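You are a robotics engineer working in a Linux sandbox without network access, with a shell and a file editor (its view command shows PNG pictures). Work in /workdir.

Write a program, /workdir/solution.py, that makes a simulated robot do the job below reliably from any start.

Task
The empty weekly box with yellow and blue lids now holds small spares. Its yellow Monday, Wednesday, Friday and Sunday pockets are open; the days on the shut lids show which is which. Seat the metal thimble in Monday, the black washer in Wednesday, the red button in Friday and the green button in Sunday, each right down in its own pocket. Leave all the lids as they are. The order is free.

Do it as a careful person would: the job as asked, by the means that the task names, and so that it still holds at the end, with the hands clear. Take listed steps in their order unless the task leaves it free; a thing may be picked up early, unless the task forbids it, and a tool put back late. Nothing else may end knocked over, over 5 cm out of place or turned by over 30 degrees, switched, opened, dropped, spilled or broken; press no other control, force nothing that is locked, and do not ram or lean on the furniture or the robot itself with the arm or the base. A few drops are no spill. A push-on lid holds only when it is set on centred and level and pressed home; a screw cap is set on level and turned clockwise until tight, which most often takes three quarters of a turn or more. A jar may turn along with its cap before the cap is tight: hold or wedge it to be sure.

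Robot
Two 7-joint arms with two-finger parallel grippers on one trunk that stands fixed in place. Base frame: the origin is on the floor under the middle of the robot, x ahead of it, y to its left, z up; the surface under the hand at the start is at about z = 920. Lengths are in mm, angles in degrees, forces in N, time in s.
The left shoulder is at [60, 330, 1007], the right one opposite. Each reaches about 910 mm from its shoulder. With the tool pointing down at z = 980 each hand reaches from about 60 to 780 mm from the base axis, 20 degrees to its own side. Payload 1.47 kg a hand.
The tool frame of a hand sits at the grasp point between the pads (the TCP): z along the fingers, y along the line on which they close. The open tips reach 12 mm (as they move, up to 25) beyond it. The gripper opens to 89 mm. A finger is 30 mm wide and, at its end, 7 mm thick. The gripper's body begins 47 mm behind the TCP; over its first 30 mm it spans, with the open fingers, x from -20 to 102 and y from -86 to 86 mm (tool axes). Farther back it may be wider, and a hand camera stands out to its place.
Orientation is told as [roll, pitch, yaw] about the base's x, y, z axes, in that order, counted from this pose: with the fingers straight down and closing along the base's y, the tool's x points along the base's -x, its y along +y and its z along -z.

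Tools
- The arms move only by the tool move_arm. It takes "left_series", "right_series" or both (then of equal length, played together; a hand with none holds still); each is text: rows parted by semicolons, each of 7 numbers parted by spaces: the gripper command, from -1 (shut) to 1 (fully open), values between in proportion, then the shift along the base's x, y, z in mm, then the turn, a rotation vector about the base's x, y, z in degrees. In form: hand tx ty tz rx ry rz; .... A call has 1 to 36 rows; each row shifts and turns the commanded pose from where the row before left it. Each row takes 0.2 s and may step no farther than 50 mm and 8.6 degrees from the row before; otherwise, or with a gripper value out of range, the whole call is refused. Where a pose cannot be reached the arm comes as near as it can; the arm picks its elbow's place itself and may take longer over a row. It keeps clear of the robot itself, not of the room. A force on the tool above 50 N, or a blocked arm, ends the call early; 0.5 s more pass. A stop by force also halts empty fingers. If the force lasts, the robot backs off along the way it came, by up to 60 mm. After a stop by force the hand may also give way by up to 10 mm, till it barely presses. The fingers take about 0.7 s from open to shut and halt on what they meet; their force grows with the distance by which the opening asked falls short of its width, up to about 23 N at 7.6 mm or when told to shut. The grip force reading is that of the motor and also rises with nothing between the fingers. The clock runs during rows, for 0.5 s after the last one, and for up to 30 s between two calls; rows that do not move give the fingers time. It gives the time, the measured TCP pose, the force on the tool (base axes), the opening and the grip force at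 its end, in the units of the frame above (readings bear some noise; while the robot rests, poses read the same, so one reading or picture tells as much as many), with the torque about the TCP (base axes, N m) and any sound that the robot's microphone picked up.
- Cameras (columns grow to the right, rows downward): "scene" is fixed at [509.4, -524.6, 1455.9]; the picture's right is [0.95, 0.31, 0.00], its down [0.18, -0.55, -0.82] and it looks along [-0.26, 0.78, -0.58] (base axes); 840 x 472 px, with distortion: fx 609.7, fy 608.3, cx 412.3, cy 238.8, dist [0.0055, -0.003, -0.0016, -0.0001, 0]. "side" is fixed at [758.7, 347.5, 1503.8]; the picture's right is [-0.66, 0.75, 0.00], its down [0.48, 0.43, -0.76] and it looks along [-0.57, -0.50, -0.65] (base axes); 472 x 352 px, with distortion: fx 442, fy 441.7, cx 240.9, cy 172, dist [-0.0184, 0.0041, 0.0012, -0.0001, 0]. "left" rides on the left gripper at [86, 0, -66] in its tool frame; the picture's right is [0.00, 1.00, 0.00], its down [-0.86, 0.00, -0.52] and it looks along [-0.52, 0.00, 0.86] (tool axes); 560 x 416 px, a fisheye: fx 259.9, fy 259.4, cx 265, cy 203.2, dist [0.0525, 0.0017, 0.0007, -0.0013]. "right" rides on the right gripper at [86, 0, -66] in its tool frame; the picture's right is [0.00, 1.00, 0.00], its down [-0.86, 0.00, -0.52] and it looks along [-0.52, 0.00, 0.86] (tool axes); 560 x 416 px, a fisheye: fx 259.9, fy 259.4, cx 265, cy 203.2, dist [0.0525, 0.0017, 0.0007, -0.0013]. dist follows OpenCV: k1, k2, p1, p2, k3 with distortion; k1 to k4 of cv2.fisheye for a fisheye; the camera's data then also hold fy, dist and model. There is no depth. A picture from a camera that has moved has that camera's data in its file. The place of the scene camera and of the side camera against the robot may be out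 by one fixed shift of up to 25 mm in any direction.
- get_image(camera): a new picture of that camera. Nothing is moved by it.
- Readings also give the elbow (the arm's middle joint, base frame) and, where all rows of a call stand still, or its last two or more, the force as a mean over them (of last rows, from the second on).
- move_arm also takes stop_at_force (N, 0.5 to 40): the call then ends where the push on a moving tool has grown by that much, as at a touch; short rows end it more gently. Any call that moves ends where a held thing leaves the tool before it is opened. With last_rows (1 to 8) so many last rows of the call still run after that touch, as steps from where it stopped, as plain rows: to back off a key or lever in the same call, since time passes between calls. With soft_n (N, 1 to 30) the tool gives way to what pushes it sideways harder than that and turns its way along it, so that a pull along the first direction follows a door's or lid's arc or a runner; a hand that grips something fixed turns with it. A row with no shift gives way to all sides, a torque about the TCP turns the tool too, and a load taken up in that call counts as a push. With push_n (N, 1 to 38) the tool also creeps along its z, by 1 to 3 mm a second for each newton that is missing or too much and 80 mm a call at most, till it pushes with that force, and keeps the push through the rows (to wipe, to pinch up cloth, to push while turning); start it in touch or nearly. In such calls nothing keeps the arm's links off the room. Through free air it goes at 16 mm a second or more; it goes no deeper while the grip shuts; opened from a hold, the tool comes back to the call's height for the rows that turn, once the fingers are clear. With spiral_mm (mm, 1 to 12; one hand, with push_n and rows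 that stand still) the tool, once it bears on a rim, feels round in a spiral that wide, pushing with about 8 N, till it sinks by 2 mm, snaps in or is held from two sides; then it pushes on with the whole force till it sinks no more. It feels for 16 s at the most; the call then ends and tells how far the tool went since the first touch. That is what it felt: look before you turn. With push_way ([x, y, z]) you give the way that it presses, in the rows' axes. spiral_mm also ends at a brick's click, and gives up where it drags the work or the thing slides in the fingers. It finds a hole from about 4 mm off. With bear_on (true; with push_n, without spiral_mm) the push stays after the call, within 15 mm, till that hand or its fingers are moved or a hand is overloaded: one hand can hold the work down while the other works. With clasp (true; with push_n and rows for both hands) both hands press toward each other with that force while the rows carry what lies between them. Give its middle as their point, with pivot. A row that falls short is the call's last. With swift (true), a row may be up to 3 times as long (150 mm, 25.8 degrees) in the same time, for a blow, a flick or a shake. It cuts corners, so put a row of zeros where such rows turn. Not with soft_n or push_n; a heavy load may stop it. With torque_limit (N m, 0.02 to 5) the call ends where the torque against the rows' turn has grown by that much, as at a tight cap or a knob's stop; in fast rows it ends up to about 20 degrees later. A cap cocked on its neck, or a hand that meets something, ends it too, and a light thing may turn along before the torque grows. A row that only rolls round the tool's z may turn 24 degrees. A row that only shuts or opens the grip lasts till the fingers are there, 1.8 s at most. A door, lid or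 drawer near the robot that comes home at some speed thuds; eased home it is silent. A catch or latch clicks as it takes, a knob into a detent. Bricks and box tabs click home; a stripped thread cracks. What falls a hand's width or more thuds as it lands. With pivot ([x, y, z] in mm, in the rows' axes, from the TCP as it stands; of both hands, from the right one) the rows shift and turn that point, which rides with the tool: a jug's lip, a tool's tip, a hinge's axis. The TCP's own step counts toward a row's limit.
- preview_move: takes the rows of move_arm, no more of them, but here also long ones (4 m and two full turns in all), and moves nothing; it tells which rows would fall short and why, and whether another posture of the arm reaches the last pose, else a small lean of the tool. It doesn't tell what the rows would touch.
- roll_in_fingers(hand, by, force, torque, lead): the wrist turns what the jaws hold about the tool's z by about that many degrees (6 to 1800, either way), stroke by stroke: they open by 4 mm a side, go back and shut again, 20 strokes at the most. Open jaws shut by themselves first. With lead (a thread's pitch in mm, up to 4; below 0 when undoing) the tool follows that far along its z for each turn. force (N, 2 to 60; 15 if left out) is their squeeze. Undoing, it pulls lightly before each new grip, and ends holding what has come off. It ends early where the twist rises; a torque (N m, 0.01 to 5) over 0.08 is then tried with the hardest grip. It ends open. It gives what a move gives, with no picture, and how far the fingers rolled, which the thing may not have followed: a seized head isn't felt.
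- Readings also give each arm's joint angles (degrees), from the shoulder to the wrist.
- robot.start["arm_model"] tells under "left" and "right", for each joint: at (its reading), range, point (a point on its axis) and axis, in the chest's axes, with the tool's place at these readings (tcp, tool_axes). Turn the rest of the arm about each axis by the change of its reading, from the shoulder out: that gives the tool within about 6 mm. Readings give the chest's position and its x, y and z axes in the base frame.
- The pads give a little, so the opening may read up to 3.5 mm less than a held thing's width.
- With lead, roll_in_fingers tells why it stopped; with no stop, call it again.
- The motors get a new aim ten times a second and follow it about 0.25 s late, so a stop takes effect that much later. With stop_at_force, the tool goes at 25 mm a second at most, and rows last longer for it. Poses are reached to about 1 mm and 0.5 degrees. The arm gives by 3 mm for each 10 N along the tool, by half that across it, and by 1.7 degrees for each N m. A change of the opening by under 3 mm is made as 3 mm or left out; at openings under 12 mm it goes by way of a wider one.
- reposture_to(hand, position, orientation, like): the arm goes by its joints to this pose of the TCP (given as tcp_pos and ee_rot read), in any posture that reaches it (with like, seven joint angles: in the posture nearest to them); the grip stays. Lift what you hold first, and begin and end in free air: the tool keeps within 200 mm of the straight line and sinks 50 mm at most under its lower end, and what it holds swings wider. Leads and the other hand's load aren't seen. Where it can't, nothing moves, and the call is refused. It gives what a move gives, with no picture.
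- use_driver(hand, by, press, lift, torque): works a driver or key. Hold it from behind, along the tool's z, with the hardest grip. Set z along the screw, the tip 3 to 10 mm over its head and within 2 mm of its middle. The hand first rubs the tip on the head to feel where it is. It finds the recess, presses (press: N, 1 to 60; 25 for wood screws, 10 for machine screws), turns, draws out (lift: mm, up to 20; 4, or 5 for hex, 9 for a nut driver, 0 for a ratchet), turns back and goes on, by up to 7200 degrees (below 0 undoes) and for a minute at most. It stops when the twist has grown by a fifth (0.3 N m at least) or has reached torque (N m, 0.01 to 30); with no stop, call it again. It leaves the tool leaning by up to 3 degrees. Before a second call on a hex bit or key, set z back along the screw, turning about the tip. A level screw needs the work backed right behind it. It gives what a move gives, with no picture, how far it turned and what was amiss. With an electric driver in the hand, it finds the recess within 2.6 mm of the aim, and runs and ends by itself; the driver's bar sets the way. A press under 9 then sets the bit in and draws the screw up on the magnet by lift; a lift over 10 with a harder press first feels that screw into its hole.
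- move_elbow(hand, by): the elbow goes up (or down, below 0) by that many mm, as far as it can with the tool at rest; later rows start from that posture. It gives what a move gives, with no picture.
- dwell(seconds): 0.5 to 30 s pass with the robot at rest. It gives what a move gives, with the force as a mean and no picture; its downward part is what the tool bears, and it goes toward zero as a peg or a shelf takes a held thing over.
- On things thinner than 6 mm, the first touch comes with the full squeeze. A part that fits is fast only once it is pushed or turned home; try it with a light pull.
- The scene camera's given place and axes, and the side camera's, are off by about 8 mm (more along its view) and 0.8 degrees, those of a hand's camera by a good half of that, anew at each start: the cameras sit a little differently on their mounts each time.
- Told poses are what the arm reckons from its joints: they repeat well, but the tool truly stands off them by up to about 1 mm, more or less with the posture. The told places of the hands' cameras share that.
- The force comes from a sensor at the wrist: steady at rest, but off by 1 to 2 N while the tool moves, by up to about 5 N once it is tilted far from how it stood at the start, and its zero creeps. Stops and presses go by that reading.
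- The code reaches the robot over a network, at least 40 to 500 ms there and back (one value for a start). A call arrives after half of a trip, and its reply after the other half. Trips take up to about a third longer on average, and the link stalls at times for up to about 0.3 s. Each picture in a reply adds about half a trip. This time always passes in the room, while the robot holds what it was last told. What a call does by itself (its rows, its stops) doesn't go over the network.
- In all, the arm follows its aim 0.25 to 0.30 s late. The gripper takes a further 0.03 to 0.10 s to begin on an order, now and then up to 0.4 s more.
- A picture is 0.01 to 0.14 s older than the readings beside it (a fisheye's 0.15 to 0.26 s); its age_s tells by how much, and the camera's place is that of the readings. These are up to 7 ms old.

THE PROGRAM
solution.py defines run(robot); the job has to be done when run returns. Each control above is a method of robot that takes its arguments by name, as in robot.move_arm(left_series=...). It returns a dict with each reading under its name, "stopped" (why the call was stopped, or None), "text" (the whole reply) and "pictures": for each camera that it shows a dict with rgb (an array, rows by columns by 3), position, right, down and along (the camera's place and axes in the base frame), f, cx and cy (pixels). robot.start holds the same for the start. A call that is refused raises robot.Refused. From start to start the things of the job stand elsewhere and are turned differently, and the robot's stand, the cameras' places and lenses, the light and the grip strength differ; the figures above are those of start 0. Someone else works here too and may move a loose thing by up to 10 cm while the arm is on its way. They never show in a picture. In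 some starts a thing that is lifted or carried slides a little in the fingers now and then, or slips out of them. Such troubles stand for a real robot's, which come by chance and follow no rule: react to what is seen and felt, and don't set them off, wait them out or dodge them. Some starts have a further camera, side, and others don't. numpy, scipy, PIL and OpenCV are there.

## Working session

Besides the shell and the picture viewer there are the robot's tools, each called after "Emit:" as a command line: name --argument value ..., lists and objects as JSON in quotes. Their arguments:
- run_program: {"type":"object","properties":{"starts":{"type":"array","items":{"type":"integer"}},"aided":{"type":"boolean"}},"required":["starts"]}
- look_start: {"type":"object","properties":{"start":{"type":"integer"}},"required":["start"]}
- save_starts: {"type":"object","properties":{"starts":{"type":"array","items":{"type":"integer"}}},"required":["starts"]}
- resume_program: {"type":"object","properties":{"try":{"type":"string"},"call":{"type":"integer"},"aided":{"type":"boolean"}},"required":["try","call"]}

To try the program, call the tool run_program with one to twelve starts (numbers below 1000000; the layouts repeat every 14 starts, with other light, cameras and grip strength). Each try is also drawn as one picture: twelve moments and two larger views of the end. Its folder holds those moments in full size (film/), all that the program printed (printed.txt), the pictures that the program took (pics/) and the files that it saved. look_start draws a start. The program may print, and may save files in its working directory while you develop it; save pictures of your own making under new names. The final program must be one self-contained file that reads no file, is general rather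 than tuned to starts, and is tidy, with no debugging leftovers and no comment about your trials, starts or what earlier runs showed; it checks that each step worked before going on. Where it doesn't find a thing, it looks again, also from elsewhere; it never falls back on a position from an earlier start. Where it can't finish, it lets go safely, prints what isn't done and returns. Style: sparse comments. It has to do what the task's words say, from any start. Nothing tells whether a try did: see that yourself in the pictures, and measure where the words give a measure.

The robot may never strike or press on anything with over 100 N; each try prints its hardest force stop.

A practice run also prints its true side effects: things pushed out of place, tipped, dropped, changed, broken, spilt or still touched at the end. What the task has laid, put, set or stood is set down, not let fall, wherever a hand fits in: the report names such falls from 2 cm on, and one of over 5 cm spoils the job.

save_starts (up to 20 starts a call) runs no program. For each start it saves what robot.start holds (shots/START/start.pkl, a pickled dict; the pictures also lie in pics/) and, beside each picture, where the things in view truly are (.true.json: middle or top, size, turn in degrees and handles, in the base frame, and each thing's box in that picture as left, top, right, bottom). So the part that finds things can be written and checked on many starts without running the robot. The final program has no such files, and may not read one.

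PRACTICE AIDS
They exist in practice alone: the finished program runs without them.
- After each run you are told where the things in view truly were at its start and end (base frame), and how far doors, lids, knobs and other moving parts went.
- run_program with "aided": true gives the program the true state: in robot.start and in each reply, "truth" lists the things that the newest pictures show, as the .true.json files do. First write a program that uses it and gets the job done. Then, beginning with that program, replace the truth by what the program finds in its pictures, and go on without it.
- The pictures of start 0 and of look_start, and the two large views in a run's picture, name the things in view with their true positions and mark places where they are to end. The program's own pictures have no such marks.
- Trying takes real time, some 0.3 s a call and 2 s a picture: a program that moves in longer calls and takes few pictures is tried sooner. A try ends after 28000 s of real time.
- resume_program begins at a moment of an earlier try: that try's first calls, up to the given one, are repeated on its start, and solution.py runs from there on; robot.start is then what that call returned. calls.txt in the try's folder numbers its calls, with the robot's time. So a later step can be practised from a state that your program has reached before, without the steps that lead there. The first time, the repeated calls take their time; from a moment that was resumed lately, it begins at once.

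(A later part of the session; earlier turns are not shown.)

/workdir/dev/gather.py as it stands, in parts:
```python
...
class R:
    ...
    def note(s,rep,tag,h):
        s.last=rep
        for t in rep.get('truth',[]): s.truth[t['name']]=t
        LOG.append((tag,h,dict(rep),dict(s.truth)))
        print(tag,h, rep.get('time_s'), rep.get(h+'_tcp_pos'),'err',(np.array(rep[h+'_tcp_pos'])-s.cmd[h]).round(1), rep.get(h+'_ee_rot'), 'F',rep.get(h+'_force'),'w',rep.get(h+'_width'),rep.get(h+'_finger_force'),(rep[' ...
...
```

Emit:
run_program --starts '[0,2]' --aided true

```text
start 0: the program crashed; ended at 4 s after 3 calls; force stops 0; side effects: none; picture: runs/003_start0/film.png
truly, at the start (base frame, mm): thimble middle [462.0, 157.0, 930.0], turned 177.0 degrees; monday morning cell top [469.0, 96.0, 922.0], turned -90.0 degrees; tap washer middle [376.0, -70.0, 922.0], turned -59.0 degrees; wednesday morning cell top [469.0, 32.0, 922.0], turned -90.0 degrees; red coat button middle [371.0, 14.0, 922.0], turned -44.0 degrees; friday morning cell top [469.0, -32.0, 922.0], turned -90.0 degrees; green coat button middle [358.0, -125.0, 922.0], turned -71.0 degrees; sunday morning cell top [469.0, -96.0, 922.0], turned -90.0 degrees; monday morning lid middle [485.0, 96.0, 960.0], turned to 85.0 degrees (shut 0.0, open 85.0); tuesday morning lid middle [467.0, 64.0, 939.0], turned to -0.0 degrees (shut 0.0, open 85.0); wednesday morning lid middle [485.0, 32.0, 960.0], turned to 85.0 degrees (shut 0.0, open 85.0); monday evening lid middle [514.0, 96.0, 939.0], turned to -0.0 degrees (shut 0.0, open 85.0); sunday morning lid middle [485.0, -96.0, 960.0], turned to 85.0 degrees (shut 0.0, open 85.0); bottle cork middle [380.0, -220.0, 937.0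], turned -90.0 degrees; tuesday evening lid middle [514.0, 64.0, 939.0], turned to -0.0 degrees (shut 0.0, open 85.0); thursday morning lid middle [467.0, 0.0, 939.0], turned to -0.0 degrees (shut 0.0, open 85.0)
truly, at the end (base frame, mm): thimble middle [462.0, 157.0, 930.0], turned 177.0 degrees; monday morning cell top [469.0, 96.0, 922.0], turned -90.0 degrees; tap washer middle [376.0, -70.0, 922.0], turned -59.0 degrees; wednesday morning cell top [469.0, 32.0, 922.0], turned -90.0 degrees; red coat button middle [371.0, 14.0, 922.0], turned -44.0 degrees; friday morning cell top [469.0, -32.0, 922.0], turned -90.0 degrees; green coat button middle [358.0, -125.0, 922.0], turned -71.0 degrees; sunday morning cell top [469.0, -96.0, 922.0], turned -90.0 degrees; wednesday morning lid middle [485.0, 32.0, 960.0], turned to 85.0 degrees (shut 0.0, open 85.0); friday morning lid middle [485.0, -32.0, 960.0], turned to 85.0 degrees (shut 0.0, open 85.0); monday morning lid middle [485.0, 96.0, 960.0], turned to 85.0 degrees (shut 0.0, open 85.0); thursday morning lid middle [467.0, 0.0, 939.0], turned to -0.0 degrees (shut 0.0, open 85.0); tuesday morning lid middle [467.0, 64.0, 939.0], turned to -0.0 degrees (shut 0.0, open 85.0); wednesday evening lid middle [514.0, 32.0, 939.0], turned to -0.0 degrees (shut 0.0, open 85.0); thursday evening lid middle [514.0, 0.0, 939.0], turned to -0.0 degrees (shut 0.0, open 85.0); tuesday evening lid middle [514.0, 64.0, 939.0], turned to -0.0 degrees (shut 0.0, open 85.0)
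truly, parts that move: monday morning lid turns from 0 (shut) to 85 (open) degrees: 85 at the start, 85 to 85 on the way, 85 at the end; tuesday morning lid turns from 0 (shut) to 85 (open) degrees: -0 at the start, -0 to -0 on the way, -0 at the end; wednesday morning lid turns from 0 (shut) to 85 (open) degrees: 85 at the start, 85 to 85 on the way, 85 at the end; monday evening lid turns from 0 (shut) to 85 (open) degrees: -0 at the start, -0 to -0 on the way, -0 at the end; sunday morning lid turns from 0 (shut) to 85 (open) degrees: 85 at the start, 85 to 85 on the way, 85 at the end; tuesday evening lid turns from 0 (shut) to 85 (open) degrees: -0 at the start, -0 to -0 on the way, -0 at the end; thursday morning lid turns from 0 (shut) to 85 (open) degrees: -0 at the start, -0 to -0 on the way, -0 at the end; wednesday evening lid turns from 0 (shut) to 85 (open) degrees: -0 at the start, -0 to -0 on the way, -0 at the end
start right 0.0 [363.7, -144.5, 1239.0] err [0. 0. 0.] [0.0, 0.0, 0.0] F [0.0, 0.0, 0.0] w 88.8 0.1  ['scene', 'right', 'left', 'side']
go right 2.0 [300.2, -379.4, 1199.4] err [ 0.2  0.6 -0.6] [0.1, 0.0, 0.0] F [0.2, -0.2, -0.1] w 88.8 0.1  []
go left 4.0 [439.1, 29.5, 1130.1] err [ 0.1 -0.5  0.1] [0.0, 0.0, -0.1] F [0.2, -0.2, 0.0] w 88.8 0.1  []
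Traceback (most recent call last):
  File "solution.py", line 41, in run
    r.go(h,[c[0]-30,c[1]+sg*30,1130],0,still=2); r.pic(h,'survey')
                                                 ~~~~~^^^^^^^^^^^^
  File "solution.py", line 31, in pic
    s.note(s.r.get_image(camera=h),'pic_'+tag,h)
    ~~~~~~^^^^^^^^^^^^^^^^^^^^^^^^^^^^^^^^^^^^^^
  File "solution.py", line 15, in note
    print(tag,h, rep.get('time_s'), rep.get(h+'_tcp_pos'),'err',(np.array(rep[h+'_tcp_pos'])-s.cmd[h]).round(1), rep.get(h+'_ee_rot'), 'F',rep.get(h+'_force'),'w',rep.get(h+'_width'),rep.get(h+'_finger_force'),(rep['stopped'] or '')[:60],list(rep.get('pictures',{})))
                                                                          ~~~^^^^^^^^^^^^^^
KeyError: 'left_tcp_pos'

start 2: the program crashed; ended at 4 s after 3 calls; force stops 0; side effects: none; picture: runs/003_start2/film.png
truly, at the start (base frame, mm): thimble middle [438.0, 20.0, 930.0], turned 72.0 degrees; monday morning cell top [569.0, 46.0, 922.0], turned -90.0 degrees; tap washer middle [447.0, -80.0, 922.0], turned -91.0 degrees; wednesday morning cell top [569.0, -18.0, 922.0], turned -90.0 degrees; red coat button middle [478.0, -37.0, 922.0], turned 76.0 degrees; friday morning cell top [569.0, -82.0, 922.0], turned -90.0 degrees; green coat button middle [451.0, -230.0, 922.0], turned 168.0 degrees; sunday morning cell top [569.0, -146.0, 922.0], turned -90.0 degrees; bottle cork middle [480.0, -270.0, 937.0], turned -90.0 degrees; monday morning lid middle [585.0, 46.0, 960.0], turned to 85.0 degrees (shut 0.0, open 85.0); sunday morning lid middle [585.0, -146.0, 960.0], turned to 85.0 degrees (shut 0.0, open 85.0); saturday morning lid middle [566.0, -114.0, 939.0], turned to -0.0 degrees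 (shut 0.0, open 85.0); tuesday morning lid middle [567.0, 14.0, 939.0], turned to -0.0 degrees (shut 0.0, open 85.0); friday morning lid middle [585.0, -82.0, 960.0], turned to 85.0 degrees (shut 0.0, open 85.0); wednesday morning lid middle [585.0, -18.0, 960.0], turned to 85.0 degrees (shut 0.0, open 85.0); thursday morning lid middle [566.0, -50.0, 939.0], turned to -0.0 degrees (shut 0.0, open 85.0)
truly, at the end (base frame, mm): thimble middle [438.0, 20.0, 930.0], turned 72.0 degrees; monday morning cell top [569.0, 46.0, 922.0], turned -90.0 degrees; tap washer middle [447.0, -80.0, 922.0], turned -91.0 degrees; wednesday morning cell top [569.0, -18.0, 922.0], turned -90.0 degrees; red coat button middle [478.0, -37.0, 922.0], turned 76.0 degrees; friday morning cell top [569.0, -82.0, 922.0], turned -90.0 degrees; green coat button middle [451.0, -230.0, 922.0], turned 168.0 degrees; sunday morning cell top [569.0, -146.0, 922.0], turned -90.0 degrees; wednesday morning lid middle [585.0, -18.0, 960.0], turned to 85.0 degrees (shut 0.0, open 85.0); friday morning lid middle [585.0, -82.0, 960.0], turned to 85.0 degrees (shut 0.0, open 85.0); monday morning lid middle [585.0, 46.0, 960.0], turned to 85.0 degrees (shut 0.0, open 85.0); thursday morning lid middle [566.0, -50.0, 939.0], turned to -0.0 degrees (shut 0.0, open 85.0); tuesday morning lid middle [567.0, 14.0, 939.0], turned to -0.0 degrees (shut 0.0, open 85.0); wednesday evening lid middle [613.0, -18.0, 939.0], turned to -0.0 degrees (shut 0.0, open 85.0); thursday evening lid middle [613.0, -50.0, 939.0], turned to -0.0 degrees (shut 0.0, open 85.0); tuesday evening lid middle [614.0, 14.0, 939.0], turned to -0.0 degrees (shut 0.0, open 85.0)
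truly, parts that move: monday morning lid turns from 0 (shut) to 85 (open) degrees: 85 at the start, 85 to 85 on the way, 85 at the end; sunday morning lid turns from 0 (shut) to 85 (open) degrees: 85 at the start, 85 to 85 on the way, 85 at the end; saturday morning lid turns from 0 (shut) to 85 (open) degrees: -0 at the start, -0 to -0 on the way, -0 at the end; tuesday morning lid turns from 0 (shut) to 85 (open) degrees: -0 at the start, -0 to -0 on the way, -0 at the end; friday morning lid turns from 0 (shut) to 85 (open) degrees: 85 at the start, 85 to 85 on the way, 85 at the end; wednesday morning lid turns from 0 (shut) to 85 (open) degrees: 85 at the start, 85 to 85 on the way, 85 at the end; thursday morning lid turns from 0 (shut) to 85 (open) degrees: -0 at the start, -0 to -0 on the way, -0 at the end; monday evening lid turns from 0 (shut) to 85 (open) degrees: -0 at the start, -0 to -0 on the way, -0 at the end
start right 0.0 [351.0, -174.1, 1152.9] err [0. 0. 0.] [0.0, 0.0, -0.1] F [0.0, 0.0, 0.0] w 88.7 0.0  ['scene', 'right', 'left', 'side']
go right 1.8 [300.1, -380.2, 1199.9] err [ 0.1 -0.2 -0.1] [0.2, -0.1, -0.1] F [0.1, 0.9, 0.1] w 88.7 0.0  []
go left 4.0 [538.6, -19.8, 1130.0] err [-0.4  0.2  0. ] [0.0, -0.1, 0.0] F [0.3, -0.6, 0.1] w 88.7 0.1  []
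Traceback (most recent call last):
  File "solution.py", line 41, in run
    r.go(h,[c[0]-30,c[1]+sg*30,1130],0,still=2); r.pic(h,'survey')
                                                 ~~~~~^^^^^^^^^^^^
  File "solution.py", line 31, in pic
    s.note(s.r.get_image(camera=h),'pic_'+tag,h)
    ~~~~~~^^^^^^^^^^^^^^^^^^^^^^^^^^^^^^^^^^^^^^
  File "solution.py", line 15, in note
    print(tag,h, rep.get('time_s'), rep.get(h+'_tcp_pos'),'err',(np.array(rep[h+'_tcp_pos'])-s.cmd[h]).round(1), rep.get(h+'_ee_rot'), 'F',rep.get(h+'_force'),'w',rep.get(h+'_width'),rep.get(h+'_finger_force'),(rep['stopped'] or '')[:60],list(rep.get('pictures',{})))
                                                                          ~~~^^^^^^^^^^^^^^
KeyError: 'left_tcp_pos'
```

```bash
cd /workdir; python3 - <<'E'
s=open('dev/gather.py').read()
s=s.replace("s.note(s.r.get_image(camera=h),'pic_'+tag,h)","s.note({**s.last,**s.r.get_image(camera=h)},'pic_'+tag,h)")
open('dev/gather.py','w').write(s)
import pickle
E
cp dev/gather.py solution.py; python3 -c "
import pickle
L=pickle.load(open('runs/002_start0/log.pkl','rb'))
print({k:(v if k not in('pictures','truth') else '..') for k,v in L[3][1].items()})"
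```

```text
{'stopped': None, 'text': 'taken', 'taken': '', 'truth': '..', 'pictures': '..'}
```

Emit:
run_program --starts '[2]' --aided true

```text
start 2: the program ran to its end; ended at 139 s after 138 calls; force stops 0; side effects: none; picture: runs/004_start2/film.png
truly, at the start (base frame, mm): thimble middle [438.0, 20.0, 930.0], turned 72.0 degrees; monday morning cell top [569.0, 46.0, 922.0], turned -90.0 degrees; tap washer middle [447.0, -80.0, 922.0], turned -91.0 degrees; wednesday morning cell top [569.0, -18.0, 922.0], turned -90.0 degrees; red coat button middle [478.0, -37.0, 922.0], turned 76.0 degrees; friday morning cell top [569.0, -82.0, 922.0], turned -90.0 degrees; green coat button middle [451.0, -230.0, 922.0], turned 168.0 degrees; sunday morning cell top [569.0, -146.0, 922.0], turned -90.0 degrees; bottle cork middle [480.0, -270.0, 937.0], turned -90.0 degrees; monday morning lid middle [585.0, 46.0, 960.0], turned to 85.0 degrees (shut 0.0, open 85.0); sunday morning lid middle [585.0, -146.0, 960.0], turned to 85.0 degrees (shut 0.0, open 85.0); saturday morning lid middle [566.0, -114.0, 939.0], turned to -0.0 degrees (shut 0.0, open 85.0); tuesday morning lid middle [567.0, 14.0, 939.0], turned to -0.0 degrees (shut 0.0, open 85.0); friday morning lid middle [585.0, -82.0, 960.0], turned to 85.0 degrees (shut 0.0, open 85.0); wednesday morning lid middle [585.0, -18.0, 960.0], turned to 85.0 degrees (shut 0.0, open 85.0); thursday morning lid middle [566.0, -50.0, 939.0], turned to -0.0 degrees (shut 0.0, open 85.0)
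truly, at the end (base frame, mm): thimble middle [595.0, 2.0, 934.0], turned -74.0 degrees; monday morning cell top [588.0, 66.0, 922.0], turned -90.0 degrees; tap washer middle [586.0, 2.0, 924.0], turned -73.0 degrees; wednesday morning cell top [588.0, 2.0, 922.0], turned -90.0 degrees; red coat button middle [587.0, -60.0, 924.0], turned 79.0 degrees; friday morning cell top [588.0, -62.0, 922.0], turned -90.0 degrees; green coat button middle [587.0, -126.0, 924.0], turned 172.0 degrees; sunday morning cell top [588.0, -126.0, 922.0], turned -90.0 degrees; sunday morning lid middle [604.0, -126.0, 960.0], turned to 84.8 degrees (shut 0.0, open 85.0); friday morning lid middle [604.0, -62.0, 960.0], turned to 84.9 degrees (shut 0.0, open 85.0); sunday evening lid middle [632.0, -126.0, 939.0], turned to -0.0 degrees (shut 0.0, open 85.0); saturday evening lid middle [632.0, -94.0, 939.0], turned to -0.0 degrees (shut 0.0, open 85.0); saturday morning lid middle [585.0, -94.0, 939.0], turned to -0.0 degrees (shut 0.0, open 85.0); friday evening lid middle [632.0, -62.0, 939.0], turned to -0.0 degrees (shut 0.0, open 85.0); brass mortar middle [735.0, -140.0, 964.0], turned -90.0 degrees; thursday evening lid middle [632.0, -30.0, 939.0], turned to -0.0 degrees (shut 0.0, open 85.0)
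truly, parts that move: monday morning lid turns from 0 (shut) to 85 (open) degrees: 85 at the start, 84.6 to 85 on the way, 84.6 at the end; sunday morning lid turns from 0 (shut) to 85 (open) degrees: 85 at the start, 84.8 to 85 on the way, 84.8 at the end; saturday morning lid turns from 0 (shut) to 85 (open) degrees: -0 at the start, -0 to -0 on the way, -0 at the end; tuesday morning lid turns from 0 (shut) to 85 (open) degrees: -0 at the start, -0 to -0 on the way, -0 at the end; friday morning lid turns from 0 (shut) to 85 (open) degrees: 85 at the start, 84.9 to 85 on the way, 84.9 at the end; wednesday morning lid turns from 0 (shut) to 85 (open) degrees: 85 at the start, 84.7 to 85 on the way, 84.7 at the end; thursday morning lid turns from 0 (shut) to 85 (open) degrees: -0 at the start, -0 to -0 on the way, -0 at the end; monday evening lid turns from 0 (shut) to 85 (open) degrees: -0 at the start, -0 to -0 on the way, -0 at the end
.8, -229.5, 945.6] err [0.8 0.5 0.4] [-0.1, -0.2, -0.1] F [0.3, 0.4, 0.1] w 40.3 0.1  []
pic_around right 123.4 [445.8, -229.5, 945.6] err [0.8 0.5 0.4] [-0.1, -0.2, -0.1] F [0.3, 0.4, 0.1] w 40.3 0.1  ['right']
close right 124.6 [445.8, -229.5, 945.6] err [0.8 0.5 0.4] [-0.1, -0.2, -0.1] F [0.2, 0.4, 0.2] w 24.5 28.1  []
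lift right 125.8 [445.5, -229.6, 951.2] err [0.5 0.4 0. ] [-0.1, -0.2, -0.1] F [0.1, -0.4, 0.0] w 24.5 28.0  []
pic_held right 125.8 [445.5, -229.6, 951.2] err [0.5 0.4 0. ] [-0.1, -0.2, -0.1] F [0.1, -0.4, 0.0] w 24.5 28.0  ['right']
lift right 126.8 [445.1, -229.9, 969.1] err [0.1 0.1 0.1] [-0.1, -0.2, -0.1] F [0.4, -0.2, 0.0] w 24.5 28.1  []
carry right 128.0 [533.8, -229.0, 969.3] err [0.8 1.  0.3] [-0.1, -0.2, -0.1] F [0.2, 0.4, 0.2] w 24.5 28.0  []
front right 129.6 [533.2, -125.1, 969.1] err [0.2 0.9 0.1] [-0.1, -0.1, -0.1] F [0.3, 0.0, 0.0] w 24.5 28.1  []
pic_front right 129.6 [533.2, -125.1, 969.1] err [0.2 0.9 0.1] [-0.1, -0.1, -0.1] F [0.3, 0.0, 0.0] w 24.5 28.1  ['right']
over right 131.4 [581.6, -125.8, 969.0] err [0.6 0.2 0. ] [-0.1, -0.1, -0.1] F [0.3, 0.2, 0.1] w 24.5 28.0  []
pic_over right 131.4 [581.6, -125.8, 969.0] err [0.6 0.2 0. ] [-0.1, -0.1, -0.1] F [0.3, 0.2, 0.1] w 24.5 28.0  ['right']
touch right 133.4 [581.8, -125.6, 965.8] err [0.8 0.4 0. ] [-0.1, -0.1, -0.1] F [0.2, 0.1, 0.8] w 24.5 28.3 stopped in row 6 (right hand): the force on the tool changed []
go right 134.5 [581.8, -125.5, 965.9] err [ 0.8  0.5 -0.4] [-0.1, -0.1, -0.1] F [0.3, 0.3, 0.5] w 24.5 27.6  []
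pic_down right 134.5 [581.8, -125.5, 965.9] err [ 0.8  0.5 -0.4] [-0.1, -0.1, -0.1] F [0.3, 0.3, 0.5] w 24.5 27.6  ['right']
open right 135.6 [581.8, -125.5, 965.8] err [ 0.8  0.5 -0.5] [-0.1, -0.1, -0.1] F [0.3, 0.0, 0.1] w 31.3 0.0  []
pic_open right 135.6 [581.8, -125.5, 965.8] err [ 0.8  0.5 -0.5] [-0.1, -0.1, -0.1] F [0.3, 0.0, 0.1] w 31.3 0.0  ['right']
up right 136.8 [576.4, -125.3, 1021.1] err [ 0.4  0.7 -0.2] [-0.1, -0.1, -0.2] F [0.2, -0.1, 0.2] w 31.3 0.1  []
look right 138.2 [638.6, -125.7, 1025.2] err [0.6 0.3 0.2] [0.0, -0.2, -0.2] F [0.4, 0.4, 0.1] w 88.7 0.1  []
pic_check right 138.2 [638.6, -125.7, 1025.2] err [0.6 0.3 0.2] [0.0, -0.2, -0.2] F [0.4, 0.4, 0.1] w 88.7 0.1  ['right']
{'name': 'green coat button', 'centre': [587.0, -126.0, 924.0], 'size': [25.0, 25.0, 4.0], 'yaw': 172.0, 'tilt': 0, 'foot_top_z': [922.0, 926.0]}
go right 139.3 [638.5, -125.5, 1104.0] err [ 0.5  0.5 -1. ] [0.0, -0.2, -0.2] F [0.6, 0.0, -1.2] w 88.7 0.0  []
```

```bash
cd /workdir; grep -v "^pic_" runs/004_start2/printed.txt | cut -c1-150 | head -64; python3 - <<'E'
import pickle
L=pickle.load(open('/workdir/runs/004_start2/log.pkl','rb'))
for i,(tag,h,rep,T) in enumerate(L):
    if tag.startswith('pic'):
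        print(i,tag,h,rep['time_s'],[ (t['name'][:3],t['top']) for t in rep['truth'] if 'cell' in t['name']][:2])
E
```

```text
start right 0.0 [351.0, -174.1, 1152.9] err [0. 0. 0.] [0.0, 0.0, -0.1] F [0.0, 0.0, 0.0] w 88.7 0.0  ['scene', 'right', 'left', 'side']
go right 1.8 [300.1, -380.2, 1199.9] err [ 0.1 -0.2 -0.1] [0.2, -0.1, -0.1] F [0.1, 0.9, 0.1] w 88.7 0.0  []
go left 4.0 [538.6, -19.8, 1130.0] err [-0.4  0.2  0. ] [0.0, -0.1, 0.0] F [0.3, -0.6, 0.1] w 88.7 0.1  []
go left 5.8 [558.7, -19.9, 1029.6] err [-0.3  0.1 -0.4] [0.1, 0.0, 0.0] F [-0.3, -0.4, 0.1] w 88.7 0.1  []
go left 8.0 [558.7, -20.4, 1030.3] err [-0.3 -0.4  0.3] [-0.1, -0.1, 35.1] F [0.3, -0.4, 0.0] w 88.7 0.0  []
go left 11.0 [558.9, -19.6, 1030.0] err [-0.1  0.4  0. ] [-0.2, -0.1, -34.9] F [0.2, -0.1, 0.3] w 88.7 0.0  []
go left 12.7 [558.5, -20.2, 1030.1] err [-0.5 -0.2  0.1] [-0.1, -0.1, 0.1] F [0.4, -0.4, 0.2] w 40.0 0.0  []
tiny [0, 0.3, 0] left 13.5 [558.7, -20.0, 1030.0] err [-0.3 -0.3  0. ] [-0.1, -0.1, 0.0] F [0.3, -0.3, 0.2] w 40.0 0.0  []
tiny [0, 0.3, 0] left 14.3 [559.4, -19.5, 1029.9] err [ 0.4 -0.1 -0.1] [-0.1, -0.1, 0.0] F [0.1, -0.5, -0.3] w 40.0 0.1  []
tiny [0, 0.3, 0] left 15.2 [559.3, -19.6, 1029.9] err [ 0.3 -0.5 -0.1] [-0.1, -0.1, 0.0] F [0.2, -0.5, -0.3] w 40.0 0.1  []
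tiny [0, 0.3, 0] left 16.0 [558.4, -18.8, 1029.9] err [-0.6 -0.  -0.1] [-0.1, -0.1, 0.0] F [0.2, -0.4, -0.5] w 40.0 0.1  []
tiny [0, -0.3, 0] left 16.8 [558.4, -18.9, 1029.9] err [-0.6  0.2 -0.1] [-0.1, -0.1, 0.0] F [0.0, -0.3, -0.2] w 40.0 0.1  []
tiny [0, -0.3, 0] left 17.6 [559.1, -19.6, 1029.6] err [ 0.1 -0.2 -0.4] [-0.1, -0.1, 0.0] F [0.1, -0.2, -0.4] w 40.0 0.1  []
tiny [0, -0.3, 0] left 18.4 [559.1, -19.5, 1029.7] err [ 0.1  0.2 -0.3] [-0.1, -0.1, 0.0] F [0.3, -0.2, -0.3] w 40.0 0.1  []
tiny [0, -0.3, 0] left 19.2 [558.7, -20.4, 1029.8] err [-0.3 -0.4 -0.2] [-0.1, -0.1, 0.0] F [0.3, -0.4, -0.3] w 40.0 0.1  []
tiny [0, 0, 0] left 20.1 [558.8, -20.3, 1029.8] err [-0.2 -0.3 -0.2] [-0.1, -0.1, 0.0] F [0.3, -0.4, 0.0] w 40.0 0.0  []
tiny [0, 0, -3] left 20.9 [558.6, -20.2, 1027.5] err [-0.4 -0.2  0.5] [-0.1, -0.1, 0.0] F [0.1, -0.8, 0.2] w 40.0 0.1  []
tiny [0, 0, 3] left 21.7 [558.4, -20.3, 1030.0] err [-0.6 -0.3  0. ] [-0.1, -0.1, 0.0] F [0.2, 0.0, 0.0] w 40.0 0.0  []
tiny [0.5, 0, 0] left 22.5 [558.5, -20.3, 1029.8] err [-1.  -0.3 -0.2] [-0.1, -0.1, 0.0] F [0.2, -0.3, -0.1] w 40.0 0.1  []
tiny [0.5, 0, 0] left 23.3 [560.2, -19.9, 1029.5] err [ 0.2  0.1 -0.5] [-0.1, -0.1, 0.0] F [0.2, 0.0, -0.3] w 40.0 0.0  []
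tiny [-0.5, 0, 0] left 24.1 [560.1, -20.0, 1029.8] err [ 0.6  0.  -0.2] [-0.1, -0.1, 0.0] F [0.0, 0.0, -0.3] w 40.0 0.0  []
tiny [-0.5, 0, 0] left 24.9 [558.4, -20.1, 1030.1] err [-0.6 -0.1  0.1] [-0.1, -0.1, 0.0] F [-0.1, 0.0, -0.1] w 40.0 0.1  []
tiny [0, 0, 0] left 25.8 [558.4, -20.3, 1029.9] err [-0.6 -0.3 -0.1] [-0.1, -0.1, 0.0] F [-0.2, -0.2, -0.2] w 40.0 0.1  []
go left 27.6 [431.7, 20.0, 1020.0] err [-0.3  0.   0. ] [-0.1, -0.1, 0.0] F [0.3, -0.5, 0.1] w 40.0 0.1  []
go left 29.1 [431.4, 19.8, 974.9] err [-0.6 -0.2 -0.1] [-0.1, -0.1, -0.1] F [0.2, -0.6, -0.1] w 40.0 0.1  []
go left 30.3 [431.7, 19.7, 948.5] err [-0.3 -0.3  0.5] [-0.1, -0.1, -0.1] F [-0.2, -0.5, -0.2] w 40.0 0.0  []
touch left 32.1 [431.9, 19.8, 944.2] err [-0.1 -0.2  0. ] [0.0, -0.1, -0.1] F [0.4, -0.3, 0.4] w 40.0 0.1 stopped in row 6 (left hand): the force on t
go left 33.1 [431.5, 20.0, 951.4] err [-0.5  0.   0.2] [-0.1, -0.1, -0.1] F [0.2, -0.2, -0.2] w 40.0 0.0  []
close left 34.5 [431.4, 20.0, 951.3] err [-0.6  0.   0.1] [-0.1, -0.1, -0.1] F [0.2, -0.4, -0.2] w 16.7 27.2  []
lift left 35.7 [431.3, 20.2, 957.6] err [-0.7  0.2  0.4] [-0.1, -0.1, -0.1] F [0.2, -0.4, -0.2] w 16.7 27.1  []
lift left 36.7 [431.6, 20.0, 974.8] err [-0.4  0.  -0.5] [-0.1, -0.1, 0.0] F [-0.5, -0.6, -0.2] w 16.7 26.9  []
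carry left 37.9 [514.3, 19.9, 976.3] err [ 0.3 -0.1  1. ] [-0.1, -0.1, 0.0] F [-0.1, -0.3, 0.2] w 16.7 26.9  []
front left 39.1 [513.4, 45.9, 975.1] err [-0.6 -0.1 -0.2] [-0.1, -0.1, 0.0] F [-0.2, -0.4, -0.2] w 16.7 26.7  []
over left 40.9 [561.6, 46.0, 975.3] err [-0.4  0.   0. ] [-0.1, -0.1, 0.0] F [-0.1, -0.3, 0.2] w 16.7 26.7  []
touch left 44.7 [561.8, 45.9, 962.9] err [-0.2 -0.1  0. ] [-0.1, -0.1, 0.0] F [0.1, -0.3, 0.7] w 16.7 27.1 stopped in row 15 (left hand): the force on
go left 45.8 [561.7, 45.9, 962.9] err [-0.3 -0.1 -0.5] [-0.1, -0.1, -0.1] F [0.1, -0.2, 0.1] w 16.7 26.8  []
open left 46.9 [561.9, 46.1, 963.0] err [-0.1  0.1 -0.4] [0.0, -0.1, 0.0] F [0.3, 0.0, 0.2] w 23.2 0.1  []
up left 48.1 [556.0, 46.5, 1018.3] err [-1.   0.5 -0.1] [-0.1, -0.1, -0.1] F [0.4, -0.6, -0.4] w 23.6 0.0  []
look left 49.5 [618.7, 45.9, 1025.1] err [-0.3 -0.1  0.1] [-0.1, -0.2, -0.1] F [0.1, -0.3, -0.1] w 88.7 0.1  []
{'name': 'thimble', 'centre': [568.0, 43.0, 932.0], 'size': [19.0, 19.0, 21.0], 'yaw': 73.0, 'tilt': 0, 'foot_top_z': [922.0, 943.0]}
go left 51.9 [439.6, -80.2, 1020.0] err [-1.4 -0.2  0. ] [0.0, -0.1, 0.1] F [0.4, -0.4, -0.1] w 39.7 0.1  []
go left 53.6 [440.5, -80.1, 975.2] err [-0.5 -0.1  0.2] [-0.1, 0.0, 0.1] F [0.4, -0.3, -0.1] w 39.7 0.0  []
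go left 54.8 [440.5, -80.1, 948.4] err [-0.5 -0.1  0.4] [0.0, 0.0, 0.1] F [-0.4, -0.3, 0.3] w 39.7 0.0  []
touch left 56.9 [440.3, -80.3, 944.3] err [-0.7 -0.3  0. ] [0.0, 0.0, 0.1] F [-0.1, -0.2, 0.2] w 39.7 0.4 stopped in row 7 (left hand): the force on t
go left 57.9 [440.3, -80.2, 945.3] err [-0.7 -0.2  0.3] [-0.1, 0.0, 0.1] F [0.0, -0.6, 0.2] w 39.7 0.0  []
close left 59.3 [440.4, -80.2, 945.3] err [-0.6 -0.2  0.3] [-0.1, -0.1, 0.1] F [0.2, -0.5, -0.1] w 22.0 27.6  []
lift left 60.6 [440.3, -80.1, 951.3] err [-0.7 -0.1  0.3] [-0.1, -0.1, 0.1] F [0.2, -0.5, -0.1] w 22.0 27.9  []
lift left 61.6 [439.9, -79.4, 968.8] err [-1.1  0.6 -0.2] [0.0, 0.0, 0.1] F [0.1, -0.1, -0.3] w 22.0 28.5  []
carry left 62.6 [514.1, -80.1, 968.9] err [ 0.1 -0.1 -0.1] [-0.1, 0.0, 0.1] F [-0.1, -0.5, -0.1] w 22.0 28.1  []
front left 64.0 [513.1, -20.3, 969.2] err [-0.9 -0.3  0.2] [-0.1, 0.0, 0.1] F [0.2, -0.6, 0.0] w 22.0 27.9  []
over left 65.8 [561.4, -19.5, 968.8] err [-0.6  0.5 -0.2] [0.0, 0.0, 0.1] F [0.0, -0.1, 0.0] w 22.0 27.4  []
touch left 68.0 [561.4, -19.7, 964.3] err [-0.6  0.3  0. ] [-0.1, 0.0, 0.1] F [0.2, 0.0, 0.3] w 22.0 28.0 stopped in row 7 (left hand): the force on t
go left 69.0 [561.4, -19.8, 964.3] err [-0.6  0.2 -0.5] [-0.1, 0.0, 0.1] F [0.0, 0.1, -0.1] w 22.0 28.1  []
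open left 74.8 [561.4, -19.9, 965.2] err [-0.6  0.1  0.4] [0.0, 0.0, 0.1] F [0.0, -0.1, -0.1] w 30.1 0.0  []
up left 75.9 [556.4, -20.5, 1020.2] err [-0.6 -0.5  0.4] [0.0, 0.0, 0.1] F [0.1, -0.3, -1.6] w 29.4 0.2  []
look left 77.3 [618.6, -20.5, 1025.2] err [-0.4 -0.5  0.2] [0.0, -0.1, 0.1] F [0.3, -0.4, 0.1] w 88.3 0.0  []
{'name': 'tap washer', 'centre': [586.0, 1.0, 924.0], 'size': [22.0, 22.0, 4.0], 'yaw': -73.0, 'tilt': 0, 'foot_top_z': [922.0, 926.0]}
go left 78.4 [617.7, -19.8, 1047.6] err [ -1.3   0.2 -57.4] [0.0, -0.1, 0.2] F [-0.2, -0.2, 0.4] w 88.3 0.1  []
go left 82.0 [298.4, 380.9, 1142.0] err [ -1.6   0.9 -58. ] [-0.2, -0.1, 0.1] F [0.3, -0.9, -0.5] w 88.3 0.0  []
go right 85.2 [559.0, -59.3, 1129.1] err [ 1.   0.7 -0.9] [0.0, -0.1, -0.1] F [0.0, 0.2, 0.0] w 88.7 0.1  []
go right 87.0 [578.5, -60.1, 1028.8] err [ 0.5 -0.1 -1.2] [0.0, 0.0, -0.1] F [0.2, 0.3, 0.2] w 88.7 0.1  []
go right 89.1 [578.9, -60.1, 1029.1] err [ 0.9 -0.1 -0.9] [0.0, -0.1, 34.7] F [0.0, 0.3, -0.1] w 88.7 0.0  []
go right 92.1 [578.6, -59.3, 1029.3] err [ 0.6  0.7 -0.7] [0.0, -0.1, -35.1] F [0.0, 0.1, 0.2] w 88.7 0.0  []
go right 93.8 [578.6, -59.5, 1029.4] err [ 0.6  0.5 -0.6] [0.1, -0.2, -0.3] F [0.3, -0.2, 0.5] w 40.3 0.1  []
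3 pic_survey left 4.0 [('mon', [569.0, 46.0, 922.0]), ('wed', [569.0, -18.0, 922.0])]
5 pic_cal left 5.8 [('mon', [569.0, 46.0, 922.0]), ('wed', [569.0, -18.0, 922.0])]
7 pic_cal left 8.0 [('mon', [569.0, 46.0, 922.0]), ('wed', [569.0, -18.0, 922.0])]
9 pic_cal left 11.0 [('mon', [569.0, 46.0, 922.0]), ('wed', [569.0, -18.0, 922.0])]
28 pic_hover left 27.6 [('mon', [569.0, 46.0, 922.0]), ('wed', [569.0, -18.0, 922.0])]
30 pic_low left 29.1 [('mon', [569.0, 46.0, 922.0]), ('wed', [569.0, -18.0, 922.0])]
34 pic_around left 33.1 [('mon', [569.0, 46.0, 922.0]), ('wed', [569.0, -18.0, 922.0])]
37 pic_held left 35.7 [('mon', [569.0, 46.0, 922.0]), ('wed', [569.0, -18.0, 922.0])]
41 pic_front left 39.1 [('mon', [569.0, 46.0, 922.0]), ('wed', [569.0, -18.0, 922.0])]
43 pic_over left 40.9 [('mon', [569.0, 46.0, 922.0]), ('wed', [569.0, -18.0, 922.0])]
46 pic_down left 45.8 [('mon', [569.0, 46.0, 922.0]), ('wed', [569.0, -18.0, 922.0])]
48 pic_open left 46.9 [('mon', [569.0, 44.0, 922.0]), ('wed', [569.0, -20.0, 922.0])]
51 pic_check left 49.5 [('mon', [569.0, 44.0, 922.0]), ('wed', [569.0, -20.0, 922.0])]
53 pic_hover left 51.9 [('mon', [569.0, 44.0, 922.0]), ('wed', [569.0, -20.0, 922.0])]
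55 pic_low left 53.6 [('mon', [569.0, 44.0, 922.0]), ('wed', [569.0, -20.0, 922.0])]
59 pic_around left 57.9 [('mon', [569.0, 44.0, 922.0]), ('wed', [569.0, -20.0, 922.0])]
62 pic_held left 60.6 [('mon', [569.0, 44.0, 922.0]), ('wed', [569.0, -20.0, 922.0])]
66 pic_front left 64.0 [('mon', [569.0, 44.0, 922.0]), ('wed', [569.0, -20.0, 922.0])]
68 pic_over left 65.8 [('mon', [569.0, 44.0, 922.0]), ('wed', [569.0, -20.0, 922.0])]
71 pic_down left 69.0 [('mon', [569.0, 44.0, 922.0]), ('wed', [569.0, -20.0, 922.0])]
73 pic_open left 74.8 [('mon', [569.0, 44.0, 924.0]), ('wed', [569.0, -20.0, 923.0])]
76 pic_check left 77.3 [('mon', [588.0, 66.0, 922.0]), ('wed', [588.0, 2.0, 922.0])]
80 pic_survey right 85.2 [('mon', [588.0, 66.0, 922.0]), ('wed', [588.0, 2.0, 922.0])]
82 pic_cal right 87.0 [('mon', [588.0, 66.0, 922.0]), ('wed', [588.0, 2.0, 922.0])]
84 pic_cal right 89.1 [('mon', [588.0, 66.0, 922.0]), ('wed', [588.0, 2.0, 922.0])]
86 pic_cal right 92.1 [('mon', [588.0, 66.0, 922.0]), ('wed', [588.0, 2.0, 922.0])]
89 pic_hover right 95.5 [('mon', [588.0, 66.0, 922.0]), ('wed', [588.0, 2.0, 922.0])]
91 pic_low right 97.0 [('mon', [588.0, 66.0, 922.0]), ('wed', [588.0, 2.0, 922.0])]
95 pic_around right 100.8 [('mon', [588.0, 66.0, 922.0]), ('wed', [588.0, 2.0, 922.0])]
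98 pic_held right 103.4 [('mon', [588.0, 66.0, 922.0]), ('wed', [588.0, 2.0, 922.0])]
102 pic_front right 106.6 [('mon', [588.0, 66.0, 922.0]), ('wed', [588.0, 2.0, 922.0])]
104 pic_over right 108.4 [('mon', [588.0, 66.0, 922.0]), ('wed', [588.0, 2.0, 922.0])]
107 pic_down right 111.4 [('mon', [588.0, 66.0, 922.0]), ('wed', [588.0, 2.0, 922.0])]
109 pic_open right 112.6 [('mon', [588.0, 66.0, 922.0]), ('wed', [588.0, 2.0, 922.0])]
112 pic_check right 115.3 [('mon', [588.0, 66.0, 922.0]), ('wed', [588.0, 2.0, 922.0])]
114 pic_hover right 117.9 [('mon', [588.0, 66.0, 922.0]), ('wed', [588.0, 2.0, 922.0])]
116 pic_low right 119.4 [('mon', [588.0, 66.0, 922.0]), ('wed', [588.0, 2.0, 922.0])]
120 pic_around right 123.4 [('mon', [588.0, 66.0, 922.0]), ('wed', [588.0, 2.0, 922.0])]
123 pic_held right 125.8 [('mon', [588.0, 66.0, 922.0]), ('wed', [588.0, 2.0, 922.0])]
127 pic_front right 129.6 [('mon', [588.0, 66.0, 922.0]), ('wed', [588.0, 2.0, 922.0])]
129 pic_over right 131.4 [('mon', [588.0, 66.0, 922.0]), ('wed', [588.0, 2.0, 922.0])]
132 pic_down right 134.5 [('mon', [588.0, 66.0, 922.0]), ('wed', [588.0, 2.0, 922.0])]
134 pic_open right 135.6 [('mon', [588.0, 66.0, 922.0]), ('wed', [588.0, 2.0, 922.0])]
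137 pic_check right 138.2 [('mon', [588.0, 66.0, 922.0]), ('wed', [588.0, 2.0, 922.0])]
```

```bash
cd /workdir; cat > dev/mont.py <<'E'
import pickle,sys,cv2,numpy as np
def montage(ims,n,out,scale=1):
    h,w=ims[0].shape[:2]
    M=np.zeros((h*((len(ims)+n-1)//n),w*n,3),np.uint8)
    for i,im in enumerate(ims): M[i//n*h:i//n*h+h,i%n*w:i%n*w+w]=im
    if scale!=1: M=cv2.resize(M,None,fx=scale,fy=scale,interpolation=cv2.INTER_CUBIC)
    cv2.imwrite(out,M[...,::-1])
if __name__=='__main__':
    L=pickle.load(open(sys.argv[1]+'/log.pkl','rb'))
    ims=[]
    for i in map(int,sys.argv[3:]):
        tag,h,rep,T=L[i]
        im=rep['pictures'][h]['rgb'].copy()
        cv2.putText(im,f'{i} {tag}',(150,15),0,.5,(0,255,255),1)
        ims.append(im)
    montage(ims,int(sys.argv[2]),'/tmp/a.png')
E
python3 dev/mont.py runs/004_start2 3 41 43 46 48 51 66 68 71 73 76 80 82; python3 - <<'E'
import pickle
L=pickle.load(open('/workdir/runs/004_start2/log.pkl','rb'))
for i in (47,72,74,75,77): print(i,L[i][2]['text'].split('\n')[-1], L[i][2]['stopped'],[k for k in L[i][2] if 'sound' in k])
print(L[72][2]['text'])
for i in (71,73,76):
    print(i,[ (t['name'],t.get('centre',t.get('top')),t.get('tilt')) for t in L[i][2]['truth'] if 'lid' not in t['name']])
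E
```

```text
47 chest axes: [[1.0, 0.0, 0.0], [0.0, 1.0, 0.0], [0.0, 0.0, 1.0]] None []
72 chest axes: [[1.0, 0.0, 0.0], [0.0, 1.0, 0.0], [0.0, 0.0, 1.0]] None []
74 chest axes: [[1.0, 0.0, -0.0001], [0.0, 1.0, 0.0], [0.0001, 0.0, 1.0]] None []
75 chest axes: [[1.0, 0.0, 0.0], [0.0, 1.0, 0.0], [0.0, 0.0, 1.0]] None []
77 chest axes: [[1.0, 0.0, 0.0001], [0.0, 1.0, 0.0], [-0.0001, 0.0, 1.0]] None []
time_s: 74.8
left_tcp_pos: [561.4, -19.9, 965.2]
left_ee_rot: [0.0, 0.0, 0.1]
left_force: [0.0, -0.1, -0.1]
left_mean force: [-0.02, -0.12, -0.17]
left_wrist_torque: [0.01, 0.02, 0.0]
left_width: 30.1
left_finger_force: 0.0
left_joint angles: [22.4, 29.2, 17.0, 78.9, -8.5, 73.1, -140.1]
left_elbow: [227.1, 244.2, 1238.0]
right_tcp_pos: [300.0, -379.9, 1199.5]
right_ee_rot: [0.0, -0.1, -0.1]
right_force: [0.2, 0.3, 0.2]
right_mean force: [0.26, 0.25, 0.24]
right_wrist_torque: [-0.06, 0.04, 0.01]
right_width: 88.7
right_finger_force: 0.0
right_joint angles: [56.5, -50.5, -28.1, 108.1, -24.0, 116.6, -153.5]
right_elbow: [-28.1, -507.1, 1228.9]
left joints allow a turn about the tool's z of: [40.0, -330.0]
chest position: [0.0, 0.1, 1007.0]
chest axes: [[1.0, 0.0, 0.0], [0.0, 1.0, 0.0], [0.0, 0.0, 1.0]]
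71 [('thimble', [568.0, 43.0, 932.0], 0), ('monday morning cell', [569.0, 44.0, 922.0], None), ('tap washer', [568.0, -20.0, 941.0], 1), ('wednesday morning cell', [569.0, -20.0, 922.0], None), ('red coat button', [478.0, -37.0, 922.0], 0), ('friday morning cell', [569.0, -84.0, 922.0], None), ('green coat button', [451.0, -230.0, 922.0], 0), ('sunday morning cell', [569.0, -148.0, 922.0], None), ('weekly pill box', [590.0, -52.0, 929.0], 0)]
73 [('thimble', [568.0, 43.0, 934.0], 1), ('monday morning cell', [569.0, 44.0, 924.0], None), ('tap washer', [568.0, -20.0, 942.0], 2), ('wednesday morning cell', [569.0, -20.0, 923.0], None), ('red coat button', [478.0, -37.0, 922.0], 0), ('friday morning cell', [569.0, -84.0, 923.0], None), ('green coat button', [451.0, -230.0, 922.0], 0), ('sunday morning cell', [569.0, -148.0, 922.0], None), ('weekly pill box', [590.0, -52.0, 930.0], 1)]
76 [('thimble', [595.0, 2.0, 934.0], 97), ('monday morning cell', [588.0, 66.0, 922.0], None), ('tap washer', [586.0, 1.0, 924.0], 0), ('wednesday morning cell', [588.0, 2.0, 922.0], None), ('red coat button', [478.0, -37.0, 922.0], 0), ('friday morning cell', [588.0, -62.0, 922.0], None), ('green coat button', [451.0, -230.0, 922.0], 0), ('sunday morning cell', [588.0, -126.0, 922.0], None), ('weekly pill box', [609.0, -30.0, 929.0], 0)]
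```

View /tmp/a.png

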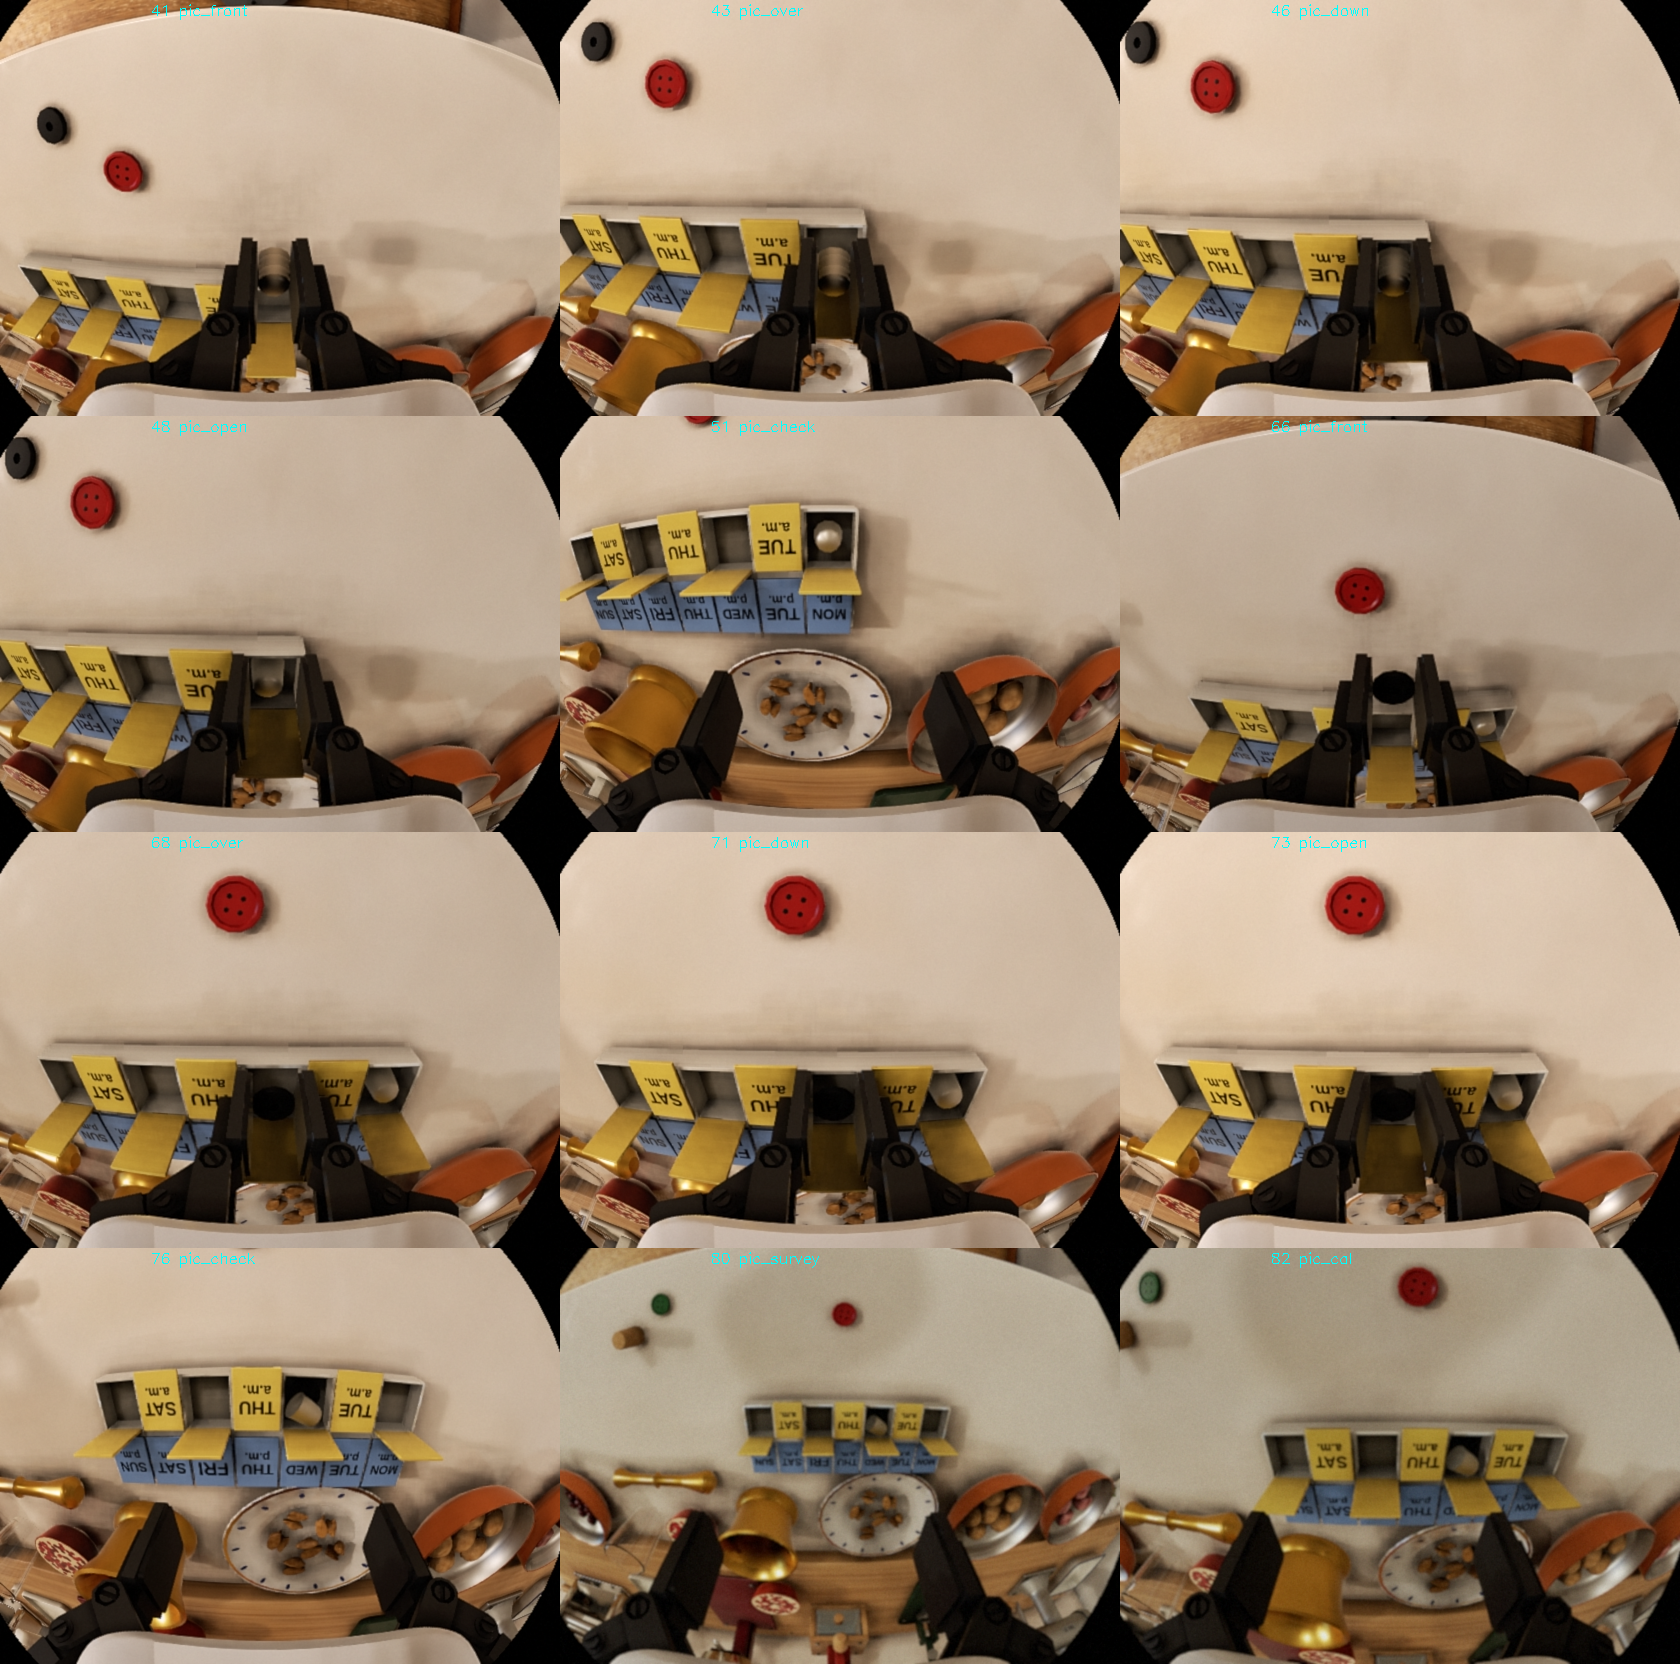

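```bash
cd /workdir; python3 dev/mont.py runs/004_start2 4 28 30 34 37 53 55 59 62 114 116 120 123; grep -E "^(touch|close) right" runs/004_start2/printed.txt | cut -c1-140
```

```text
touch right 99.8 [472.7, -36.4, 944.6] err [0.7 0.6 0. ] [0.0, 0.0, -0.2] F [0.2, 0.1, 0.7] w 40.3 0.1 stopped in row 5 (right hand): the fo
close right 102.2 [472.9, -36.5, 945.8] err [0.9 0.5 0.5] [0.0, -0.1, -0.3] F [0.5, 0.0, 0.4] w 24.5 28.4  []
touch right 110.4 [582.3, -61.7, 965.7] err [1.3 0.3 0. ] [0.0, -0.1, -0.3] F [0.1, -0.4, 0.9] w 24.5 28.3 stopped in row 7 (right hand): th
touch right 122.4 [445.7, -229.7, 944.5] err [0.7 0.3 0. ] [-0.1, -0.1, -0.1] F [0.5, 0.0, 0.3] w 40.0 0.0 stopped in row 6 (right hand): th
close right 124.6 [445.8, -229.5, 945.6] err [0.8 0.5 0.4] [-0.1, -0.2, -0.1] F [0.2, 0.4, 0.2] w 24.5 28.1  []
touch right 133.4 [581.8, -125.6, 965.8] err [0.8 0.4 0. ] [-0.1, -0.1, -0.1] F [0.2, 0.1, 0.8] w 24.5 28.3 stopped in row 6 (right hand): t
```

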